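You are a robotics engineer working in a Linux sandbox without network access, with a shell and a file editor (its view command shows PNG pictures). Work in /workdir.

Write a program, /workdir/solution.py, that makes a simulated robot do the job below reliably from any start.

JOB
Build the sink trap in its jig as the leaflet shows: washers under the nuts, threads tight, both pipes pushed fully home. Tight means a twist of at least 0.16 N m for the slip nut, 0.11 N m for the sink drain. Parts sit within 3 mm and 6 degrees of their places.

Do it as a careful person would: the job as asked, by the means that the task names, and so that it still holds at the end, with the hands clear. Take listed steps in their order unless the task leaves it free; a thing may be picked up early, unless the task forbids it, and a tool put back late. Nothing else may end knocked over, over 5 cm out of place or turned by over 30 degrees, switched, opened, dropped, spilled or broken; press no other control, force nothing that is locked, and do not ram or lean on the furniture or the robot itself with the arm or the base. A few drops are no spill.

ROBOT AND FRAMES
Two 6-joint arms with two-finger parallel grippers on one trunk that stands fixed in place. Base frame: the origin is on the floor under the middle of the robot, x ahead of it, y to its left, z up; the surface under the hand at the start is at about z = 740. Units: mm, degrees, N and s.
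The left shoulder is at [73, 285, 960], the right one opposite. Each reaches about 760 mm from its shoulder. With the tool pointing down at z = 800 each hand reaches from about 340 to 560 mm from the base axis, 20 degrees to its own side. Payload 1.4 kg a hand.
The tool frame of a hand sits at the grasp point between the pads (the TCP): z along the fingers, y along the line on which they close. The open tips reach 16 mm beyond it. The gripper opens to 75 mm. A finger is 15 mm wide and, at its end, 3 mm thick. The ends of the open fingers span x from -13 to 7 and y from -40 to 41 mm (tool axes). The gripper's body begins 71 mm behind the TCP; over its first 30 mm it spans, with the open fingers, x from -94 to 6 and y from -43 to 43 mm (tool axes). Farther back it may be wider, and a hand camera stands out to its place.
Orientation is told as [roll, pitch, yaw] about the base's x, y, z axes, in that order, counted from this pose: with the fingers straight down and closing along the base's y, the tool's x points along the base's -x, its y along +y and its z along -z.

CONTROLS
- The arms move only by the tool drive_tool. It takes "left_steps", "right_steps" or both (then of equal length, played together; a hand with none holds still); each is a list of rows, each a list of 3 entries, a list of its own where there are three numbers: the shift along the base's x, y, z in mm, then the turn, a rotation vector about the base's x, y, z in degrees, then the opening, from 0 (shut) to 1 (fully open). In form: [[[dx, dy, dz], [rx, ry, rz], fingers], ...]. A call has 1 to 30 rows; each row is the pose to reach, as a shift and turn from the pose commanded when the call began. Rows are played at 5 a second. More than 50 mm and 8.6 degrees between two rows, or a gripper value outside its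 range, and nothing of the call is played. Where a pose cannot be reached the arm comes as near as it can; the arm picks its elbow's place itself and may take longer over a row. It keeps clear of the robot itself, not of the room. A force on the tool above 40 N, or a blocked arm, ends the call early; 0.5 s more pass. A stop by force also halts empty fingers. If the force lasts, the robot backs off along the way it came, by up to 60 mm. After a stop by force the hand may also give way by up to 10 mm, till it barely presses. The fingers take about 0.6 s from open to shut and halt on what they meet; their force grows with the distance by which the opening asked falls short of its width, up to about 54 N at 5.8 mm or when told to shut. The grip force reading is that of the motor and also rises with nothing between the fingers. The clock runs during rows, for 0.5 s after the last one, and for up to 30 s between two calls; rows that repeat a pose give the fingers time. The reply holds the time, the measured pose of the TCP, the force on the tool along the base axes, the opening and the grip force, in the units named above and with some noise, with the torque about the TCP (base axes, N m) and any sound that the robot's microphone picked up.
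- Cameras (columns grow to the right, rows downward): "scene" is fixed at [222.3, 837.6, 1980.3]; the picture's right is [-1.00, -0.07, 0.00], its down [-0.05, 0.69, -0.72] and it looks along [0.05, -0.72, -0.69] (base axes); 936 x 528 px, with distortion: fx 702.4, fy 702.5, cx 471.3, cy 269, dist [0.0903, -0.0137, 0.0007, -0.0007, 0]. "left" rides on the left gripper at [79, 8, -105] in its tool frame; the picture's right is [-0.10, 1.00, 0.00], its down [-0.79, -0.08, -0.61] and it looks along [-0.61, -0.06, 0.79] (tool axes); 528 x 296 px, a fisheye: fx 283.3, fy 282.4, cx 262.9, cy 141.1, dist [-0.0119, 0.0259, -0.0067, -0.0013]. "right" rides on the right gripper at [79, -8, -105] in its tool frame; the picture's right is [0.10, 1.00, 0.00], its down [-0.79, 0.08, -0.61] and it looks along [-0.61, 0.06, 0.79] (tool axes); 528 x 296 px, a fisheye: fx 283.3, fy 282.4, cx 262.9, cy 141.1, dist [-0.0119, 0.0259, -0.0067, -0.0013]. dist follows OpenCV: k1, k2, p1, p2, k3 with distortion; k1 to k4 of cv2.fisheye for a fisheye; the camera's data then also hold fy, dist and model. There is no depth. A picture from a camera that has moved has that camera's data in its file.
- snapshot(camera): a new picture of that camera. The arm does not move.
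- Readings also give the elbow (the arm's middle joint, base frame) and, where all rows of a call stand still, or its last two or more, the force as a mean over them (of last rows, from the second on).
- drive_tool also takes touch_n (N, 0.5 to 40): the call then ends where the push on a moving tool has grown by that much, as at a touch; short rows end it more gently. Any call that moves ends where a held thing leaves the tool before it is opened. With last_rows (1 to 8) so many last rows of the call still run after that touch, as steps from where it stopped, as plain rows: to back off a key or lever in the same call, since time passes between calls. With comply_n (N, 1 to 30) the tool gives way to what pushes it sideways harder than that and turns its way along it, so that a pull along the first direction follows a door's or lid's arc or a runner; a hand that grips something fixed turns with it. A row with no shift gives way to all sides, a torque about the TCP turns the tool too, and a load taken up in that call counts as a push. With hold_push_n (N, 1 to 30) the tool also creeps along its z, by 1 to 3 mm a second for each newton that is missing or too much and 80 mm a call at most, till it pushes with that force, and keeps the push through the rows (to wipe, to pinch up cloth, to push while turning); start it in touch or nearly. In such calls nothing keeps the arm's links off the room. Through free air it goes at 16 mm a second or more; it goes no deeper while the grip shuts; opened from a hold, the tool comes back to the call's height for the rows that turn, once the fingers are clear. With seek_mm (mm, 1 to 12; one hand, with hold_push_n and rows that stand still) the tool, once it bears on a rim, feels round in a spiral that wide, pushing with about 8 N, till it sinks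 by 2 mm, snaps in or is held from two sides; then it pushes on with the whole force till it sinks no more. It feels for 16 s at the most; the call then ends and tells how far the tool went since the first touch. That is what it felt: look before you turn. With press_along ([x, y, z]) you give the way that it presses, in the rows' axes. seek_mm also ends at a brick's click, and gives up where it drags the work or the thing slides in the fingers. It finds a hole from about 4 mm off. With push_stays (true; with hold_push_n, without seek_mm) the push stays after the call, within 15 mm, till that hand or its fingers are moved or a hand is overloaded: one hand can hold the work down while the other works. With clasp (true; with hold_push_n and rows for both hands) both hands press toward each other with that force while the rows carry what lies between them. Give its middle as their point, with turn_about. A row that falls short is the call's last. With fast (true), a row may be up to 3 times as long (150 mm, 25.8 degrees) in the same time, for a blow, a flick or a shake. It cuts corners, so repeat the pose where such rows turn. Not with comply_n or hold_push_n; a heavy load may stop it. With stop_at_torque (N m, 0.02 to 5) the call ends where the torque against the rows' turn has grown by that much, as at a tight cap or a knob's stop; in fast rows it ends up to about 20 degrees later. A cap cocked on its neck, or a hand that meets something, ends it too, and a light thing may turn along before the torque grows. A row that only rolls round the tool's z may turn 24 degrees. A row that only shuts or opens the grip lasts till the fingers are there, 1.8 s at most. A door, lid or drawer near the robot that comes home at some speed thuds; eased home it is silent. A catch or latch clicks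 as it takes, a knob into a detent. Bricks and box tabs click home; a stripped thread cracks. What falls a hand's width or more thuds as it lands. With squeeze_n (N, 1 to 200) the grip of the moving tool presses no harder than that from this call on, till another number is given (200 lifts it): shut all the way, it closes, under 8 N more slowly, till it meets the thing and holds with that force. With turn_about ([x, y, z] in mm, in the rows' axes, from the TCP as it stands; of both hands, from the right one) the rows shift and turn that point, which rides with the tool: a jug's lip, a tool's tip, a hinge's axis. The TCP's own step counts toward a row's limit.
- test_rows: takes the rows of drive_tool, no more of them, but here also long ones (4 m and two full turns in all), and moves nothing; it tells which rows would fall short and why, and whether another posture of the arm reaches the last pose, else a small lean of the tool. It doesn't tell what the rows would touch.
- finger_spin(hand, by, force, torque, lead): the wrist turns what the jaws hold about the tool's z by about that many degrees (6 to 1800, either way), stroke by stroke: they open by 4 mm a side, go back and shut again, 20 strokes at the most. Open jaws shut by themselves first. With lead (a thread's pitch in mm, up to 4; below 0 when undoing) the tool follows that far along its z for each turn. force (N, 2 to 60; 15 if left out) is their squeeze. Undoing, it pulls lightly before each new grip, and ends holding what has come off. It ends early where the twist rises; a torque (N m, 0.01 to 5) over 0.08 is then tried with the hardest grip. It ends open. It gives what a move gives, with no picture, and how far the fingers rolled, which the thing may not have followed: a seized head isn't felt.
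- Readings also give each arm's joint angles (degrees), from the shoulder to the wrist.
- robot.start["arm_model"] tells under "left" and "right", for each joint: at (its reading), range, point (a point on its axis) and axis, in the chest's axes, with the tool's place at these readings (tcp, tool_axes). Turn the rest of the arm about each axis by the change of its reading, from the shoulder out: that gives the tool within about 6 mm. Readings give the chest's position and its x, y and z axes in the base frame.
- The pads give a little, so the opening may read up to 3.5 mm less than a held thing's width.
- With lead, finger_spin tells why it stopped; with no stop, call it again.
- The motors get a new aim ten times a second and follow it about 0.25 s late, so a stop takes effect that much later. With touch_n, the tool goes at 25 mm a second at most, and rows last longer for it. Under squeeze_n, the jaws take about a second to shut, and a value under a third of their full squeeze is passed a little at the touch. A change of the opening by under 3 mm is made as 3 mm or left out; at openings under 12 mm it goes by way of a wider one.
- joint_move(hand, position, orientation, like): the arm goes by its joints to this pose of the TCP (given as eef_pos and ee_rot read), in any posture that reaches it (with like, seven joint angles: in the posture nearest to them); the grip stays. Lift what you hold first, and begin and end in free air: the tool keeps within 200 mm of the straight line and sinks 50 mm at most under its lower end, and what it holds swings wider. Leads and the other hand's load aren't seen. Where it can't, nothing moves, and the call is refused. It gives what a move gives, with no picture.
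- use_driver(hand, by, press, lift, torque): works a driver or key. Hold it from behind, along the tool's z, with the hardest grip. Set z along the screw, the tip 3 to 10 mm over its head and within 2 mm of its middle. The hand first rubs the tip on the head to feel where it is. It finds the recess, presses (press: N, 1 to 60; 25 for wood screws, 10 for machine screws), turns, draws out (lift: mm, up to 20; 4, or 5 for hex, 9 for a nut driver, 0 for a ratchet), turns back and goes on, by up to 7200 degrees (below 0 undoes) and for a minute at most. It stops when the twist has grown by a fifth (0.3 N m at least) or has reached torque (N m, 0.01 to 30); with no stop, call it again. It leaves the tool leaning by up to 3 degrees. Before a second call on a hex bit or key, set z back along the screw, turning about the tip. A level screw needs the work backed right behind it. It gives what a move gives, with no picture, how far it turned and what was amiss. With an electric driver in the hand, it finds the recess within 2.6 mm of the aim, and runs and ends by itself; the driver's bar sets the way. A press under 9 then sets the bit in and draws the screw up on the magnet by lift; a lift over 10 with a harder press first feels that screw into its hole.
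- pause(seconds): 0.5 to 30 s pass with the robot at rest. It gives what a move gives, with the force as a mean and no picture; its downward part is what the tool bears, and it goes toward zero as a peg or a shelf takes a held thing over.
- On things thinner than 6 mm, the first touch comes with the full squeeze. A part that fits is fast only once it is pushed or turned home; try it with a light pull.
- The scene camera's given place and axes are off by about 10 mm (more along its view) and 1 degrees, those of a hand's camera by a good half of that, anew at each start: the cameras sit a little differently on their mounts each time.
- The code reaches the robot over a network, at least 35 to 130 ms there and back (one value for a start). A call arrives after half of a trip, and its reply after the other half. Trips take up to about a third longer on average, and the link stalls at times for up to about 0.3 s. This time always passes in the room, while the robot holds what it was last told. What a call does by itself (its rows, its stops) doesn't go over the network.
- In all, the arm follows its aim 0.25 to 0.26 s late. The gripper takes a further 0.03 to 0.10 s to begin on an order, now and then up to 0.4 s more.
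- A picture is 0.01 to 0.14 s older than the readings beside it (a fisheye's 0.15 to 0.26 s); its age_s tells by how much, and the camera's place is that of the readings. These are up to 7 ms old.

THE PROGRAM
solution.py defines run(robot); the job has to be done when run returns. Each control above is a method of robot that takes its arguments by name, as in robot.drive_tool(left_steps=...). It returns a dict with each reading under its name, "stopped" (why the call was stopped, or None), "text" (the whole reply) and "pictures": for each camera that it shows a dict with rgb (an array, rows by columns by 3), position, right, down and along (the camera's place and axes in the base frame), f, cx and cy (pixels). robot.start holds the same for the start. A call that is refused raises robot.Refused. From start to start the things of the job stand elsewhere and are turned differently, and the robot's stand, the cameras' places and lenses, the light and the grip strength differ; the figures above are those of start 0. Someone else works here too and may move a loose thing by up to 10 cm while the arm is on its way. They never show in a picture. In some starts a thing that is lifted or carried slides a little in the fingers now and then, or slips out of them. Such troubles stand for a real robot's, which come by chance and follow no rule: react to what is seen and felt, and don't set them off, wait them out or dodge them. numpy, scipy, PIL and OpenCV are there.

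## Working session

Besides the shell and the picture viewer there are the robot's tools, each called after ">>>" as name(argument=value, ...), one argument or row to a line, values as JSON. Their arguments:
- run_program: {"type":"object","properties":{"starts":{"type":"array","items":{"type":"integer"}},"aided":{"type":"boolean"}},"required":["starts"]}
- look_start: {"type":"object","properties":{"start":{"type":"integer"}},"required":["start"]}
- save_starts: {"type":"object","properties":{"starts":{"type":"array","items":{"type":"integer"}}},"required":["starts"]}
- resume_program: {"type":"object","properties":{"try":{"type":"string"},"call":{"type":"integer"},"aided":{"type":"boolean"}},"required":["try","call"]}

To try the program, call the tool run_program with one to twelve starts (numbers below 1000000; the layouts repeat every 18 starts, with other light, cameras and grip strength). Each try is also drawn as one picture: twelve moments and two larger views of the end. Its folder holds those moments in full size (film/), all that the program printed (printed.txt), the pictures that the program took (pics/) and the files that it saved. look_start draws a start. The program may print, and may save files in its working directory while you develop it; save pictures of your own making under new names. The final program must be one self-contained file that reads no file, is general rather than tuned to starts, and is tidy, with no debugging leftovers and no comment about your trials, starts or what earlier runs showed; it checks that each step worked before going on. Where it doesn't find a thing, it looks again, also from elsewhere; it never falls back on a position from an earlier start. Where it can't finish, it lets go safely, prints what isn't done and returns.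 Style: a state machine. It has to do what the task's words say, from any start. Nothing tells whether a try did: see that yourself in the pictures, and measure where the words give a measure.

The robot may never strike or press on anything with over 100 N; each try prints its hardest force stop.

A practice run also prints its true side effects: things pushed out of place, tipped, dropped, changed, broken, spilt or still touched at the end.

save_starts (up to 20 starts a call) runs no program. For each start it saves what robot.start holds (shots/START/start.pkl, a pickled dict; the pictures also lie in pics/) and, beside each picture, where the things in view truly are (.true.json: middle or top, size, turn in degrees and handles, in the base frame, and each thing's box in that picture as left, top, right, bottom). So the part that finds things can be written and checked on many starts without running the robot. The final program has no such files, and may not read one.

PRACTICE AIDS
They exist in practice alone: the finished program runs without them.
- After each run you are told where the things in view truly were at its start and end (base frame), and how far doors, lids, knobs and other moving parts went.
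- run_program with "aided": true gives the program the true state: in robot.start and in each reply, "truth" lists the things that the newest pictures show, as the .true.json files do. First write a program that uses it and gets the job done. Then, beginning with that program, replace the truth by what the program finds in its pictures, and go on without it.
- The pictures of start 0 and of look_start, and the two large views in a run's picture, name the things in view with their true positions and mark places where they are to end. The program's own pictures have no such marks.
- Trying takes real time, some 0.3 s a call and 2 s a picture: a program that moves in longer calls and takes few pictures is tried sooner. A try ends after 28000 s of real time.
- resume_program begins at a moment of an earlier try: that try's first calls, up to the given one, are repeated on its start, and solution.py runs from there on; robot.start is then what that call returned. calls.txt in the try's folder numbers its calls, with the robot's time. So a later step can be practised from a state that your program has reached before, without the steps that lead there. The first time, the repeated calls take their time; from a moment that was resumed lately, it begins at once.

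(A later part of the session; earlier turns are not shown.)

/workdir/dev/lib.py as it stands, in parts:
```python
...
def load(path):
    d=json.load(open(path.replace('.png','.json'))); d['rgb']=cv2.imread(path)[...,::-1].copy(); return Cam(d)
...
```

```bash
cd /workdir/dev; awk '$1>=119 && $1<=137' ../runs/070_start97/log.txt | cut -c1-210; sed -n '126,138p' ../runs/070_start97/calls.txt | tr '\n' ';'; echo; awk '$1>=938 && $1<=958' ../runs/070_start107/log.txt | cut -c1-210; sed -n '945,960p' ../runs/070_start107/calls.txt | tr '\n' ';'; python - <<'E'
from ck import *
ims=[]
for s,n in ((97,129),(97,134),(107,947),(107,956)):
    pic,poses=pickle.load(open(f'/workdir/runs/070_start{s}/g/{n}.pkl','rb')); print(s,n,pic.q.round(1),pic.lead.round(1))
    ims.append(cv2.resize(cv2.imread(f'/workdir/runs/070_start{s}/g/{n}.jpg'),None,fx=.36,fy=.36,interpolation=cv2.INTER_AREA))
cv2.imwrite('v.png',np.hstack(ims))
E
```

```text
121 STOCK board:483,-181,747/0 bend:423,248,760/87 washe:448,-175,766/0 washe:450,-105,766/0 nut:597,270,750/0 nut:403,100,750/0 tailp:646,-105,755/89 arm:536,-385,755/90 flang:422,543,748/0 gaske:447,-245,766/
121 STATE foresee  t=282 cpu=44
121 IN THE WAY ['strainer']
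121 STATE choose  t=282 cpu=46
121 STATE plan strainer t=282 cpu=46
121 PLAN strainer pick r z31 t37 j3=55 o22 | put r z31 t52 j3=125 o22
121 STATE handle strainer t=282 cpu=46
125   spotted strainer 0.81 [-0.1  0.5 -4.6  0.6  2.5  1.5]
127 #gauge r strainer 0.81/134 drift [ 0. -0. -0.  0. -0.  0.] strainer [ 0.4 -0.4 -0.  -0.  -0.  -0. ]
129 #gauge r strainer 0.80/148 drift [-0.  0.  0.  0. -0.  0.] strainer [ 0.1  0.1  0.   0.  -0.1 -0.2]
134 #gauge r strainer 0.82/141 drift [-0.2  0.1  0.   0.  -0.1  0.5] strainer [-2.2  4.1  0.1 -2.9 -1.  12.4]
136 STOPPED drive_tool stopped in row 25 (right hand): the force on the tool passed its limit at 40 N (the readings are from after the stop); the commanded pose is now the measured one
136 TROUBLE the right hand ran into something
136 STATE recover strainer t=332 cpu=47
126 316.8 s drive_tool;127 316.9 s snapshot;128 319.1 s drive_tool;129 319.1 s snapshot;130 320.2 s drive_tool;131 321.4 s drive_tool;132 322.4 s drive_tool;133 323.4 s drive_tool;134 323.4 s snapshot;135 326.4 s drive_tool;136 332.5 s drive_tool;137 333.5 s drive_tool;138 335.9 s drive_tool;
939 #gauge r jig 0.79/245 bend 0.96/107 washer 0.00/0 washer 0.00/0 nut 0.94/79 nut 0.76/95 tailpiece 0.64/89 arm 0.76/128 flange 0.85/99 drift [-0.1  0.2  0.1 -0.1 -0.4  0.2] flange [ 0.4 -0.1  0.4 -1.  -1.   
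939 flange 1.2 0.4 0.63 0.37
939 #watched 2 [-1.6  0.   0.4  0.   0.   0. ]
939 EXAMINED wall flange 0.4 1.6 0.0 bend [-5.1  0.5  0.7  0.9  4.6  0.5] flange 262 -533 896 y147 t86
939 STATE choose wall flange t=1738 cpu=259
939 STATE plan gasket t=1738 cpu=259
939 PLAN gasket pick r z17 t30 j3=136 o22 | place r z17 t31 j3=118 o22
939 STATE handle gasket t=1738 cpu=259
943   spotted gasket 0.78 [ 2.5 -4.6  4.1 -1.6  0.6 -0. ]
945 #gauge r gasket 0.82/139 drift [ 0.  0.  0. -0. -0.  0.] gasket [-0.4  0.7  0.1  0.2  0.2 -0. ]
947 #gauge r gasket 0.81/136 drift [-0.   0.1  0.   0.  -0.   0. ] gasket [-0.   0.3  0.2  0.1  0.1 -0. ]
956 #gauge r gasket 0.80/131 drift [ 0.  0.  0.  0. -0.  0.] gasket [-0.5 -0.   0.2  0.2  0.1 -0. ]
956   reached 0.93 [-0.7 -0.5 -0.2  0.8  0.8 -0.1]
957 STOPPED drive_tool stopped in row 1 (right hand): the force on the tool passed its limit at 40 N (the readings are from after the stop); the commanded pose is now the measured one
957   closed 6.9 7.0 0.0
958 STOPPED drive_tool stopped in row 1 (right hand): the force on the tool passed its limit at 40 N (the readings are from after the stop); the commanded pose is now the measured one
958 TROUBLE the hand was stopped while lifting the gasket
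958 STATE recover gasket t=1764 cpu=261
945 1750.1 s snapshot;946 1752.2 s drive_tool;947 1752.2 s snapshot;948 1753.4 s drive_tool;949 1754.4 s drive_tool;950 1755.4 s drive_tool;951 1756.3 s drive_tool;952 1757.3 s drive_tool;953 1758.3 s drive_tool;954 1759.3 s drive_tool;955 1760.3 s drive_tool;956 1760.4 s snapshot;957 1762.7 s drive_tool;958 1763.5 s drive_tool;959 1764.5 s drive_tool;960 1766.9 s drive_tool;97 129 [18.2 66.5 51.2 30.8 63.2  5.4] [ 0.3  1.6 -1.1  0.9 -0.7  0.6]
97 134 [18.7 67.1 51.4 28.6 64.2  6.2] [ 0.1 -0.3  0.1  0.   0.1  0. ]
107 947 [-76.3  16.  136.5  -6.6  93.5  -1.2] [ 0.5  0.8 -1.2 -0.1  0.6  0.6]
107 956 [-76.6  17.3 136.4  -8.6  92.9  -1.3] [ 0.1 -0.1 -0.3  0.2 -0.   0.2]
```

View /workdir/dev/v.png

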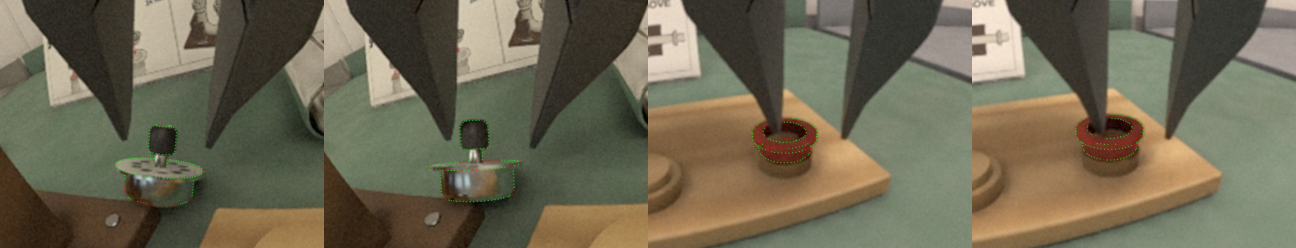

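```bash
cd /workdir; ls; wc -l src/*; cat src/q_mate.py
```

```text
bak
dev
pics
runs
shots
solution.py
src
src_070.tgz
start0
   148 src/a_geom.py
   188 src/b_shapes.py
   266 src/c_vision.py
    57 src/d_hand.py
    96 src/e_kin.py
   286 src/f_arm.py
    68 src/g_models.py
   108 src/h_calibrate.py
   231 src/i_find.py
   147 src/j_space.py
   138 src/k_parts.py
   393 src/m_bench.py
   243 src/n_route.py
   100 src/o_gauge.py
   198 src/p_handle.py
   482 src/q_mate.py
   332 src/r_job.py
  3481 total


# ---------------------------------------------------------------- fitting a part

NEAR_THREAD = -11.5
PROBES = ((0, 0), (0, 0), (1, 0), (-1, 0), (0, 0.7), (0, -0.7), (1.8, 0), (-1.8, 0), (1, 0.7), (-1, -0.7), (1, -0.7), (-1, 0.7))


def wrist_lever(arm, q):
    """How far, horizontally, the fingertips are from the wrist."""
    frames = arm.links.frames(q)
    return np.linalg.norm((frames[-1] - frames[3])[..., :2, 3], axis=-1)


class Mating:
    """A hand that brings the part in it to its place. Depths count along the way in, and are zero at home."""

    def __init__(self, bench, part, move):
        self.bench, self.part, self.move, self.arm = bench, part, move, move.arm
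        self.like = move.tool @ inv(move.grip)
        self.gauge, self.near = Gauge(bench, self.arm, part.base), False
        self.aside, self.slant = np.zeros(3), IDENTITY

    def home(self):
        return likeness(self.part, self.part.goal(), self.like)

    def way(self):
        return self.home()[:3, :3] @ self.part.way

    def pose(self):
        return self.arm.tool() @ self.arm.hold

    def mouth(self):
        return apply(self.pose(), self.part.mouth)

    def offset(self):
        """The part's depth, how far it is off to the side, and its tilt."""
        off, way = self.mouth() - apply(self.home(), self.part.mouth) - self.aside, self.way()
        return off @ way, norm(np.cross(off, way)), angle_between(self.pose()[:3, :3] @ self.part.way, way)

    def tool_at(self, depth):
        """The tool's pose with the part at a depth, set aside and slanted as is wanted at present."""
        home = self.home()
        return shift(depth * self.way() + self.aside) @ about(apply(home, self.part.mouth), self.slant) @ home @ inv(self.arm.hold)

    def aim(self, across, along):
        part = self.part
        return Aim(apply(self.arm.hold, part.mouth), self.way(), across, along, tilt=1.5, spin=8.0 if part.is_round else 1.5)

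    def hover(self, depth, across, along):
        return self.arm.settle(self.tool_at(depth), self.aim(across, along))

    def advance(self, depth, force=0.0, step=2.5, across=0.5, along=0.7, patience=2):
        """Work the part in by taps till it is at a depth or goes no farther. Returns the depth reached."""
        arm, aim, idle = self.arm, self.aim(across, along), 0
        deepest = here = self.offset()[0]
        while here < depth - 0.5 and idle < patience:
            miss, point = aim.miss(arm.tool(), self.tool_at(min(depth + along, here + step)))
            stopped = arm.tap(arm.best_change(miss, point, aim.weights), arm.load_for(point, force * self.way()), free=False)
            checked(stopped, 'fitting the ' + self.part.name)
            here = self.offset()[0]
            idle, deepest = 0 if here > deepest + 0.4 else idle + 1, max(deepest, here)
            note('mate', self, 'advance %.0f' % force)
        return here

    def look(self, touched=False):
        support = self.gauge.look(touched)
        note('mate', self, 'look')
        if is_empty(self.arm) or support[self.part] < 0.3:
            raise Trouble('the %s has slipped' % self.part.name)

    def bring(self):
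        bench, arm = self.bench, self.arm
        bench.park(arm.other)
        bench.go(arm, arm.links.joints(self.tool_at(-self.part.run)))
        self.near, arm.heard, arm.other.heard = True, '', ''
        for again in (False, True, True):
            self.look(again)
            if self.gauge.sees_trap():
                return
        raise Trouble('the %s is not to be seen' % self.part.base.name)

    def misses_seal(self):
        """Whether the seal that belongs under the part has gone."""
        seal = self.part.seal
        return self.gauge.in_view.get(seal, 0) > 40 and self.gauge.support[seal] < 0.15

    def line_up(self, across, short=3.0):
        """Bring the part to just short of where it goes in."""
        if self.offset()[0] < -self.part.entry - short - 6:
            self.hover(-self.part.entry - short - 4, 1.2, 2.5)
            self.look()
        for _ in range(3):
            self.hover(-self.part.entry - short, across, 1.8)
            self.look()
            if self.offset()[1] < 1.4 * across:
                break

    def enter(self, across, least, askew=90.0):
        """Get the part `least` mm into its opening. Whenever the rim stops it or turns it askew, try a little to one side."""
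        inside, outward = least - self.part.entry, self.across_view()
        for attempt, (ahead, beside) in enumerate(PROBES):
            self.aside = ahead * outward + beside * np.cross(self.way(), outward)
            self.line_up(across)
            for along in (2.0, 1.0):
                self.advance(inside + 1.5, step=4.0, across=across, along=along)
                self.look(True)
                depth, off, tilt = self.offset()
                if depth > inside and tilt < askew + 0.25 * attempt:
                    return
                if depth > inside or off > 1.6 * across:
                    break
        raise Trouble('the %s does not go in' % self.part.name)

    def across_view(self):
        """The direction across the way in that leads away from the camera; along it the camera judges worst."""
        ray = self.mouth() - (self.arm.tool() @ self.arm.seat)[:3, 3]
        return unit(ray - ray @ self.way() * self.way())

    def pose_for(self, aside, lead, depth):
        """Set the part aside and slant it, so that the edge toward `lead` goes ahead by as many degrees as that is long."""
        self.aside, self.slant = aside, turn(np.cross(lead, self.way()))
        return self.tool_at(depth)

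    def wriggle(self, steps, push):
        """Shake the part through poses, given as for pose_for, of which the last is a straight one."""
        goals, forces = [self.pose_for(*step) for step in steps], [push * self.way()] * len(steps)
        checked(self.arm.shake(goals, self.mouth(), forces), 'fitting the ' + self.part.name)
        self.look(True)

    def hook_on(self, push):
        """Get a ring over the end of a pipe, which leaves it less play than the camera can make out.

        It comes slanted and set aside, so that its leading edge passes outside the pipe. Then it is drawn back till
        that edge lies against the pipe, and righted.
        """
        arm, entry, sides = self.arm, self.part.entry, np.outer((1, -1), self.across_view())
        Q = arm.links.joints(np.array([self.pose_for(2.5 * side, 12 * side, -entry - 4) for side in sides]))
        room = gaps(arm_balls(arm, Q, hand_balls(arm.side, arm.opening)), self.bench.obstacles(arm))
        side = sides[np.argmin(posture_cost(Q, -90) + 10 * np.maximum(8 - room, 0) - 20 * sides[:, 2])]
        note('log', 'hook', side @ sides[0], side, room, joint_margin(Q))
        self.pose_for(2.5 * side, 12 * side, -entry)
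        self.line_up(0.8, 7.0)
        self.advance(0.5 - entry, step=3.0, across=0.8, along=1.0)
        steps = ((2.5, 12, 1), (1, 12, 3), (-1, 11, 4), (-2.5, 8, 5), (-2, 4, 7), (-1, 0, 9), (0, 0, 11))
        self.wriggle([(aside * side, slant * side, depth - entry) for aside, slant, depth in steps], push)

    def rock_on(self, depth, push, slants):
        """Till a ring has come to a depth, rock it round and round, so that it slips off the rim that it may sit on."""
        for slant in slants:
            here, ahead = self.offset()[0], self.across_view()
            if here < depth:
                note('log', 'rock', slant)
                sides = [0 * ahead] + [apply(turn(angle * self.way()), ahead) for angle in range(0, 360, 72)] + [0 * ahead]
                self.wriggle([(-0.3 * slant * side, slant * side, here + 4) for side in sides], push)
        return self.offset()[0] > depth

    def slide(self, depth):
        """Move a ring along the pipe that it is on, without drawing it toward the pipe's middle."""
        off = self.mouth() - apply(self.home(), self.part.mouth)
        self.aside = off - off @ self.way() * self.way()
        self.advance(depth, across=0.8, patience=3)
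        self.look(True)

    def work_in(self):
        """Get a pipe through nut and washer, which leave it less play than the camera can make out.

        It is set down leaning outward, so that one edge dips into the nut, and is then rubbed outward till that edge
        meets the wall of the hole. Under its push the bend rolls outward to its stop, and stays there.
        Where the pipe sticks, it is rubbed and rocked to and fro, in both directions by turns.
        """
        arm, bend, side = self.arm, self.part.base, np.sign(self.part.place[0, 3])
        outward, sideways = side * bend.goal()[:3, 0], side * bend.goal()[:3, 1]
        self.aside, self.slant = -2.5 * outward, turn((ROLL + 5 - side * bend.deviation()[4]) * sideways)
        self.line_up(1.0, 6.0)
        self.advance(3 - self.part.entry, step=4.0, across=1.0, along=1.5)
        self.look(True)
        self.aside, depth, idle = np.zeros(3), self.offset()[0], 0
        while depth < -5 and idle < 6:
            lean = np.interp(depth, (-32, -26, -20), (5, 2.5, -1.5)) * sideways
            rolled = about(apply(bend.pose, bend.pivot), turn((ROLL - side * bend.deviation()[4]) * sideways))
            rubs = np.outer((0, 2, 4, 4, 0), (depth < -21) * outward)
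            if idle:
                rubs = np.outer((-2, -4, -1, 2, 4, 1, 0), outward if idle % 2 else sideways)
            goals = []
            for rub in rubs:
                self.slant = turn(lean + 0.6 * (idle > 0) * np.cross(UP, rub))
                goals.append(rolled @ self.tool_at(depth + 8))
            checked(arm.shake(goals, self.mouth(), rubs + (3 + idle) * self.way()), 'fitting the ' + self.part.name)
            note('log', 'shaken', idle)
            self.look(True)
            depth, idle = self.offset()[0], 0 if self.offset()[0] > depth + 2 else idle + 1
        self.slant = IDENTITY

    def confirm(self, depth):
        self.look(True)
        if self.offset()[0] < depth:
            raise Trouble('the %s sticks on its way in' % self.part.name)

    def back_out(self):
        """Draw the part away again, unless it may have caught its thread and would take the trap along."""
        if not self.near or self.arm.held is not self.part:
            return
        if self.part.how == SCREWED_ON and self.offset()[0] > NEAR_THREAD and self.offset()[1] < 5:
            self.keep_hold()
        else:
            self.arm.glide(shift(min(-self.part.run - self.offset()[0], 0) * self.way()) @ self.arm.tool(), pace=6)

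    def keep_hold(self):
        """Count the part as standing in the trap, with the hand still on it."""
        self.arm.relax()
        self.part.mark(True, spun(shift(self.offset()[0] * self.way()) @ self.home(), self.pose()))
        self.arm.held = None

    def release(self):
        """Let go, and watch where the part comes to rest."""
        arm, part = self.arm, self.part
        arm.relax()
        part.mark(True, self.pose())
        arm.grip(self.move.opening)
        arm.held = None
        gauge = Gauge(self.bench, arm, part, DROPPED)
        for distance in (15.0, BACK_OFF - 15.0):
            checked(arm.glide(drawn_back(arm.tool(), distance)), 'leaving the ' + part.name)
            support = gauge.look()[part]
        note('released', self, support)


class Grasp:
    """A hand at a part that is already in the trap. Spins are degrees about the part's axis, counted from `grip`."""
    PLAY = 13.0
    FIRM, TIGHT = 0.24, 0.36  # N m, as read with the friction of the joints

    def __init__(self, bench, part, arm, grip, width, stroke=0.0):
        self.bench, self.part, self.arm, self.grip, self.width, self.stroke = bench, part, arm, grip, width, stroke
        self.bend, self.gauge = bench.parts[0], Gauge(bench, arm, part)

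    @classmethod
    def best(cls, bench, part, strokes=(0,), closing=(0, 0, 0)):
        """The grasp with which a hand can most easily bear down on the part, and turn it by one of the strokes.

        If a direction is given, the fingers are to close along that.
        """
        options, pads = [], apply(part.grips, [PAD])[:, 0]
        for arm in bench.arms:
            obstacles = bench.obstacles(arm, part, as_parked=True)
            tools = part.pose @ part.spins @ part.grips[:, None]
            Q = arm.links.joints(tools)
            costs = posture_cost(Q, 8) + 0.02 * travel(arm.q, Q) + 0.15 * wrist_lever(arm, Q) + bench.distaste(arm, Q)
            costs += 4 * np.maximum(6 - joint_margin(arm.links.joints(drawn_back(tools))), 0)
            costs += (part.grip_costs + 2 * np.hypot(pads[:, 0], pads[:, 1]))[:, None]
            costs += 300 * np.linalg.norm(np.cross(tools[..., :3, 1], closing), axis=-1)
            for g in np.flatnonzero(np.isfinite(costs).any(1)):
                reached = np.isfinite(costs[g])
                room = gaps(arm_balls(arm, Q[g, reached], hand_balls(arm.side, part.widths[g] + cls.PLAY)), obstacles)
                costs[g, reached] += np.where(room > 2.0, 4 * np.maximum(7 - room, 0), np.inf)
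            for stroke in strokes:
                worst = np.max([np.roll(costs, k, 1) for k in range(stroke // 10 + 1)], 0) + 3000 / max(stroke, 10)
                g, s = np.unravel_index(np.argmin(worst), worst.shape)
                options.append((worst[g, s], arm, part.spins[s] @ part.grips[g], part.widths[g], stroke))
        cost, *grasp = min(options, key=lambda option: option[0])
        note('log', 'grasp', cost, grasp[0].name, angle_between((part.pose @ grasp[1])[:3, 2], -UP), *grasp[2:])
        if np.isinf(cost):
            raise Trouble('there is no room to take hold of the ' + part.name)
        return cls(bench, part, *grasp)

    def tool_at(self, spin=0.0):
        return self.part.pose @ rot_z(spin) @ self.grip

    def swing_to(self, spin, force=None):
        checked(self.arm.glide(self.tool_at(spin), 16.0, inv(self.grip)[:3, 3], force), 'turning the ' + self.part.name)

    def come(self):
        """Bring the open hand round the part: straight, if it is close by and nothing is in the way."""
        bench, arm = self.bench, self.arm
        for hand in bench.arms:
            if self.part.distance(apply(hand.tool(), [PAD]))[0] < 35:
                hand.grip(min(hand.opening + self.PLAY, FULL_OPENING))
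                way = arm.links.joints(np.array([blend(hand.tool(), self.tool_at(), share) for share in np.linspace(0.2, 1, 8)]))
                balls = arm_balls(arm, way, hand_balls(arm.side, self.width + self.PLAY))
                if hand is arm and joint_margin(way).min() > 2 and gaps(balls, bench.obstacles(arm)).min() > 1.0:
                    return
                checked(hand.glide(drawn_back(hand.tool())), 'leaving the ' + self.part.name)
        bench.park(arm.other)
        stand_off(bench, Move('hold', arm, self.tool_at(), opening=self.width + self.PLAY))
        self.gauge.look(True)
        checked(arm.glide(drawn_back(self.tool_at(), 20)), 'reaching for the ' + self.part.name)
        arm.settle(drawn_back(self.tool_at(), 20), Aim(PAD, arm.tool()[:3, 2], across=2.5, along=4.0, tilt=3.0))
        self.gauge.look()

    def take_hold(self, squeeze):
        arm = self.arm
        arm.grip(self.width + self.PLAY)
        self.swing_to(0.0)
        if self.gauge.look(True)[self.part] < 0.3 and self.part in self.gauge.in_view:
            raise Trouble('the %s is not to be seen between the fingers' % self.part.name)
        arm.settle(self.tool_at(), Aim(PAD, across=2.5, along=2.0, tilt=3.0, spin=10.0 if self.part.is_round else 2.0), tries=5)
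        arm.grip(0.0, squeeze)
        if not max(self.width - 7, 1.5) < arm.opening < self.width + 4:
            raise Trouble('the fingers did not close on the ' + self.part.name)

    def turn(self, stroke, squeeze, push):
        """Make one stroke down the thread. Returns the twist that it took."""
        self.take_hold(squeeze)
        for spin in np.linspace(0, -stroke, (stroke + 49) // 50 + 1)[1:]:
            self.swing_to(spin, -push * UP)
            twist = self.arm.torque[2]
            note('log', 'stroke', spin, 'depth', self.part.misfit()[0], 'twist', self.arm.torque[2], 'w', self.arm.opening)
            if twist > self.FIRM:
                break
        self.arm.relax()
        return twist

    def screw_down(self):
        """Turn the part, with a squeeze under which the fingers slip on a tight one. Returns whether it has got tight."""
        twists = self.part.twists
        for turned in range(0, 1700 + 4 * self.stroke, self.stroke):
            firm = [twist for twist in twists[-4:] if twist > self.FIRM]
            if len(firm) == 4 or (len(firm) > 1 and max(firm) > self.TIGHT):
                return True
            if firm:
                twists.append(self.turn(20, 17.0 * 1.3 ** (len(firm) - 1), 0.0))
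            else:
                twists.append(self.turn(self.stroke, 17.0, 2.5 * (turned < 500 or self.part.misfit()[0] < -4)))
        return False

    def watch_roll(self):
        """The bend rolls in the jig when the hand moves what is fixed to it; work out how far it has."""
        centre, axis = apply(self.bend.pose, self.bend.pivot), self.bench.jig.pose[:3, 1]
        levers = [apply(tool, PAD) - centre for tool in (self.tool_at(), self.arm.tool())]
        self.bend.pose = about(centre, swing(*(levers if self.part.is_round else np.cross(levers, axis)))) @ self.bend.pose
        self.look()

    def look(self):
        """Look at the part while the fingers are shut on it."""
        self.gauge.look(True)
        self.grip = inv(self.part.pose) @ self.arm.tool()

    def align(self):
        """Turn the part about its axis till it points the right way."""
        arm, part = self.arm, self.part
        for _ in range(5):
            spin = as_nudge(inv(part.place) @ part.local)[5]
            note('log', 'spin', spin)
            if abs(spin) < 0.8:
                break
            arm.settle(self.tool_at(-spin), Aim(inv(self.grip)[:3, 3], across=1.0, along=2.0, tilt=2.0, spin=0.6), tries=4)
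            part.pose = spun(part.pose, arm.tool() @ inv(self.grip))
            self.watch_roll()

    def push(self):
        """Push the part down ever harder, the hardest pushes only briefly. Returns whether it has snapped home."""
        arm, part = self.arm, self.part
        for force in np.arange(4.0, 41.0, 4.0):
            snapped = any('snap' in hand.heard for hand in self.bench.arms)
            command = arm.pressing(apply(part.pose, 15 * UP), -force * part.pose[:3, 2])
            if arm.can_keep(command):
                arm.play(np.linspace(arm.command, command, 4)[1:])
            elif not snapped:
                arm.play([command, command, arm.command], rest=0)
            note('log', 'push', force, arm.can_keep(command), arm.force.round(0), arm.torque, part.misfit()[0], difference(self.tool_at(), arm.tool()).round(1))
            if snapped:
                break
            if force in (8.0, 16.0):
                self.watch_roll()
        arm.relax(rows=5)
        if any('snap' in hand.heard for hand in self.bench.arms):
            part.make_fast()
        self.watch_roll()
        return part.fast

    def straighten(self):
        """Stand the trap upright in the jig."""
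        arm, bend = self.arm, self.bend
        for _ in range(4):
            righting = np.cross(UP, self.bench.jig.pose[:3, :2] @ self.bench.righting())
            note('log', 'roll', righting @ self.bench.jig.pose[:3, :2])
            if norm(righting if self.part.is_round else righting @ self.bench.jig.pose[:3, 1]) < 0.6:
                break
            goal = about(apply(bend.pose, bend.pivot), turn(righting)) @ arm.tool()
            arm.settle(goal, Aim(PAD, across=0.8, along=1.0, tilt=2.0), tries=5)
            self.watch_roll()

    def shove(self, lean):
        """Tip the trap with one open finger, toward a direction by as many degrees as that is long.

        The wrist would give way first, so the push is raised whenever a tap gets the hand hardly any farther.
        """
        arm, way, centre = self.arm, unit(lean), apply(self.bend.pose, self.bend.pivot)
        self.swing_to(0.0)
        self.gauge.look()
        tipping = about(centre, turn(np.cross(UP, lean)))
        goal = shift((arm.opening - self.width) / 2 * way) @ tipping @ self.tool_at()
        aim, force, before = Aim(PAD, way, across=2.0, along=0.6), 0.0, np.inf
        while force < 3.0:
            miss, point = aim.miss(arm.tool(), goal)
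            left = miss[:3] @ way
            note('log', 'shove', left, force, miss.round(1))
            if left < 0.5:
                break
            force, before = force + 0.25 * (before - left < 0.3 * min(left, 4.0)), min(before, left)
            miss[:3] -= max(left - 4.0, 0) * way
            checked(arm.tap(arm.best_change(miss, point, aim.weights), arm.load_for(point, force * way), free=False), 'righting the trap')
        arm.relax()
        self.bend.pose = tipping @ self.bend.pose
        checked(arm.glide(shift(-5 * way) @ arm.tool()), 'leaving the ' + self.part.name)

    def slide(self, distance):
        """Move the part along its way in."""
        arm, part = self.arm, self.part
        way, before = part.pose[:3, :3] @ part.way, apply(arm.tool(), PAD)
        arm.settle(shift(distance * way) @ arm.tool(), Aim(PAD, way, across=1.0, along=0.4, tilt=2.0))
        part.pose = shift((apply(arm.tool(), PAD) - before) @ way * way) @ part.pose
        note('log', 'slid', distance, (apply(arm.tool(), PAD) - before) @ way)

    def take_out(self):
        """Count the part as being in the hand again, and draw it out of the trap."""
        arm, part = self.arm, self.part
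        away = -(part.run + part.misfit()[0]) * part.goal()[:3, :3] @ part.way
        part.mark(False, part.pose)
        arm.held, arm.hold, arm.width = part, inv(arm.tool()) @ part.pose, self.width
        checked(arm.glide(shift(away) @ arm.tool(), pace=6), 'taking out the ' + part.name)

    def let_go(self):
        self.arm.grip(self.width + self.PLAY)
        checked(self.arm.glide(drawn_back(self.arm.tool())), 'leaving the ' + self.part.name)
        self.gauge.look(True)


def take_grasp(bench, part, squeeze):
    grasp = Grasp.best(bench, part)
    grasp.come()
    grasp.take_hold(squeeze)
    grasp.look()
    return grasp


def watch(bench, part, doubt):
    """Look at a fitted part from two sides. Returns whether it was to be seen."""
    if not part.could_be_there():
        part.local = likeness(part, part.place, part.local)
    eyes, seen, local = [], 0, part.local
    for _ in range(4):
        arm = bench.aim_at(part.middle, eyes, max(170.0, 2.7 * part.shape.radius))
        if arm is not None:
            eyes.append((arm.tool() @ arm.seat)[:3, 3])
            if Gauge(bench, arm, part, doubt * 0.6 ** seen).look()[part] > 0.45 and part.could_be_there():
                seen, local = seen + 1, part.local
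            note('watched', part, seen)
            part.local = local
        if seen == 2:
            break
    return seen > 0


def watch_flange(bench, flange):
    """Find where on its pipe the flange hangs, from views square to the pipe. Returns whether it was to be seen."""
    pipe, depths = flange.base, np.arange(-36, 40, 0.4)
    places, eyes, matches = flange.place @ shift([-FLANGE_PLAY, 0, 0] + np.outer(depths, flange.way)), [], []
    flange.local = places[np.argmin(np.abs(depths - flange.misfit()[0]))]
    for _ in range(5):
        arm = bench.aim_at(apply(flange.goal(), flange.shape.middle), eyes, square_to=flange.goal()[:3, 2])
        if arm is None:
            continue
        eyes.append((arm.tool() @ arm.seat)[:3, 3])
        gauge = Gauge(bench, arm, flange, DROPPED)
        if gauge.look(True)[pipe] < 0.45:
            continue
        seen = inv(arm.tool() @ arm.seat) @ pipe.pose
        outlines = [Outline(gauge.picture, FLANGE, seen @ place, [(WALL_ARM, seen)]) for place in places]
        if np.median([outline.count for outline in outlines]) > 40:
            matches.append([outline.match_at(seen @ place, np.zeros((1, 2)))[0] * (outline.count > 20) for outline, place in zip(outlines, places)])
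            match = np.mean(matches, 0)
            best = np.argmax(match)
            flange.local = places[best]
            note('log', 'flange', depths[np.argmax(matches[-1])], depths[best], match[best], match[np.abs(depths - depths[best]) > 3].max())
            note('watched', flange, len(matches))
            if len(matches) > 1 and match[best] > max(0.45, match[np.abs(depths - depths[best]) > 3].max() + 0.1):
                return True
    if matches:
        flange.local = places[best]
    return bool(matches) and match[best] > 0.45
```

```bash
cd /workdir; cat src/p_handle.py
```

```text
# ---------------------------------------------------------------- taking, handing over and putting down

class Lost(Trouble):
    def __str__(self):
        return 'the %s is not where it should be' % self.args[0].name


def checked(stopped, doing):
    if stopped:
        raise Trouble('the hand was stopped while %s' % doing)


def find_thread(bench, part):
    """Look at the tailpiece till it is clear which end is threaded, and make that its upper end."""
    pictures, votes = [], 0.0
    for _ in range(5):
        for picture in bench.look_at(part.middle, len(pictures) + 1, pictures):
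            pictures.append(picture)
            score, pose = bench.judge(part, part.pose, [picture])
            if score < 0.45:
                raise Lost(part)
            votes += thread_vote(picture, inv(picture.pose) @ pose, in_camera(picture, bench.screens(picture.arm, part)))
            note('log', 'thread', score, votes)
        if len(pictures) > 1 and abs(votes) > 1.5:
            break
    if abs(votes) < 0.8:
        raise Trouble('the thread of the %s cannot be made out' % part.name)
    if votes < 0:
        part.pose = part.pose @ about(part.shape.middle, rot_x(180))


def stand_off(bench, move):
    """Bring a hand, opened as planned, to where it begins to reach for a part."""
    arm = move.arm
    arm.grip(move.opening)
    bench.go(arm, arm.links.joints(move.backed(move.tool)))


def reach_in(bench, part, move, planned, doubt):
    """From the stand-off, put the open fingers round the part, watching it on the way."""
    arm = move.arm
    gauge = Gauge(bench, arm, part, doubt)
    aim = Aim(PAD, UP, across=1.6 * part.leeway, along=part.leeway, tilt=2.0, spin=2.0)

    def goal():
        return likeness(part, part.pose, planned) @ move.grip

    on_the_way = Aim(PAD, UP if move.from_above else move.tool[:3, 2], across=max(0.2 * (move.opening - move.width), 1.6), along=4.0, tilt=3.0)
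    for back in (22.0, 8.0):
        checked(arm.glide(move.backed(goal(), back)), 'reaching for the ' + part.name)
        arm.settle(move.backed(goal(), back), on_the_way)
        if gauge.look()[part] < 0.35:
            raise Lost(part)
    arm.settle(goal(), aim)
    gauge.look()
    left = arm.settle(goal(), aim)
    note('reached', arm, left, difference(arm.tool(), goal()))
    if left > 4:
        raise Trouble('the fingers did not get round the ' + part.name)


def close_on(part, move):
    """Shut the fingers on the part and note how it lies in them."""
    arm = move.arm
    hold = inv(arm.tool()) @ part.pose
    arm.grip(0.0, part.squeeze)
    note('closed', arm, move.width)
    if not max(move.width - 7, 1.5) < arm.opening < move.width + 4:
        raise Trouble('the fingers did not close on the ' + part.name)
    slip = as_nudge(likeness(part, hold, inv(move.grip)) @ move.grip) * [1, 0, 1, 0, 1, 0]
    arm.held, arm.hold, arm.width = part, nudge(slip) @ inv(move.grip), move.width


def is_empty(arm):
    return arm.opening < max(arm.width - 9, 1.5)


def sees_hold(bench, arm):
    """Whether the part is still in the hand; if it has slid there, this finds out how."""
    hold, best = arm.hold, (0.4, arm.hold)
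    for doubt in () if is_empty(arm) else (GRIPPED, SLID, SLID, 2 * SLID):
        arm.hold = hold
        support = Gauge(bench, arm, in_hand=doubt).look()[arm.held]
        if support > best[0] + 0.05:
            best = support, arm.hold
        if support > 0.66:
            break
    support, arm.hold = best
    return support > 0.45


def check_hold(bench, arm):
    if not sees_hold(bench, arm):
        raise Trouble('the %s has slipped' % arm.held.name)


def let_go(arm, opening):
    """Open the hand and draw it back."""
    part = arm.held
    arm.grip(opening)
    arm.held = None
    checked(arm.glide(drawn_back(arm.tool())), 'leaving the ' + part.name)


def come_to(bench, part, move):
    """Bring the fingers to a loose part, making sure on the way of where it lies."""
    arm, planned = move.arm, part.pose
    bench.park(arm.other)
    stand_off(bench, move)
    picture = bench.look(arm)
    score, pose = bench.judge(part, part.pose, [picture])
    note('spotted', part, score, pose, picture)
    if score > 0.45:
        part.pose = pose
    elif score < 0.15 or part.colour != CHROME or Gauge(bench, arm, part, LOOSE).look()[part] < 0.62:
        raise Lost(part)
    reach_in(bench, part, move, planned, LOOSE)


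def pick(bench, part, move):
    come_to(bench, part, move)
    close_on(part, move)
    checked(move.arm.glide(shift(LIFT * UP) @ move.arm.tool()), 'lifting the ' + part.name)
    check_hold(bench, move.arm)


def drag(bench, part, move):
    arm = move.arm
    come_to(bench, part, move)
    checked(arm.glide(shift(move.way) @ arm.tool(), pace=5), 'drawing the ' + part.name)
    part.pose = shift(0.9 * move.way) @ part.pose
    checked(arm.glide(shift(LIFT * UP - 0.1 * move.way) @ arm.tool()), 'leaving the ' + part.name)
    score, pose = bench.judge(part, part.pose, [bench.look(arm)])
    note('log', 'dragged', score, (pose - part.pose)[:3, 3])
    if score < 0.45:
        raise Lost(part)
    part.pose = bench.grounded(part, pose)


def hand_over(bench, part, move):
    taker, giver = move.arm, move.arm.other
    bench.park(taker)
    bench.go(giver, giver.links.joints(move.tool))
    check_hold(bench, giver)
    part.pose = planned = giver.tool() @ giver.hold
    stand_off(bench, move._replace(tool=planned @ move.grip))
    Gauge(bench, taker, part, HANDED).look()
    reach_in(bench, part, move, planned, HANDED)
    close_on(part, move)
    let_go(giver, min(giver.width + 20, FULL_OPENING))
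    check_hold(bench, taker)
    bench.park(giver)


def put(bench, part, move):
    arm, rest = move.arm, move.tool @ inv(move.grip)
    bench.park(arm.other)
    bench.go(arm, arm.links.joints(shift(LIFT * UP) @ move.tool))
    check_hold(bench, arm)
    goal = likeness(part, rest, arm.tool() @ arm.hold) @ inv(arm.hold)
    checked(arm.glide(shift(4 * UP) @ goal), 'putting down the ' + part.name)
    arm.settle(shift(4 * UP) @ goal, Aim(PAD, across=3))
    checked(arm.glide(shift(-1.5 * UP) @ goal, pace=4), 'putting down the ' + part.name)
    part.pose = rest
    let_go(arm, move.opening)


def retreat(bench, arm):
    """Get a hand out of a tight spot: upward if it holds something, else opened and backward."""
    if arm.held is None and arm.fingers == 0 and arm.opening > 3:
        arm.grip(arm.opening + 13)
    if gaps(arm_balls(arm, arm.joints(), tool_balls(arm)), bench.obstacles(arm) + [CLUTTER] * (arm.held is None)) < 15:
        goals = [shift(way * UP) @ arm.tool() if arm.held else drawn_back(arm.tool(), way) for way in (40.0, 25.0, 10.0)]
        for goal in [goal for goal in goals if joint_margin(arm.links.joints(goal)) > 0][:1]:
            arm.glide(goal)


def set_down(bench, arm):
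    """Lay what the hand holds on a free spot of the table, however it lies in the fingers."""
    part, balls, options = arm.held, tool_balls(arm, min(arm.opening + 16, FULL_OPENING)), []
    for spot in bench.free_spots(part, True):
        turns = outward(heading(spot - arm.links.base), bench.chance.uniform(-10, 50, 200), bench.chance.uniform(-115, 115, 200))
        low = np.min(moved_balls(turns, balls) @ [0, 0, 1, -1.0], -1)
        middles = apply(turns, [apply(arm.hold, part.shape.middle)])[:, 0]
        tools = shift(np.column_stack([spot[:2] - middles[:, :2], TABLE_Z + 8 - low])) @ turns
        costs = middles[:, 2] - low + sum(0.1 * posture_cost(arm.links.joints(shift(up * UP) @ tools)) for up in (0, 60))
        costs[gaps(arm_balls(arm, arm.links.joints(tools), balls), bench.obstacles(arm, as_parked=True)) < 7] = np.inf
        options.append((costs.min(), tools[np.argmin(costs)]))
    cost, tool = min(options, key=lambda option: option[0], default=(np.inf, None))
    if np.isinf(cost):
        raise Trouble('there is nowhere to put the %s down' % part.name)
    bench.park(arm.other)
    bench.go(arm, arm.links.joints(shift(60 * UP) @ tool))
    arm.glide(tool, pace=6)
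    part.lose(apply(arm.tool() @ arm.hold, part.shape.middle))
    let_go(arm, arm.opening + 16)
```

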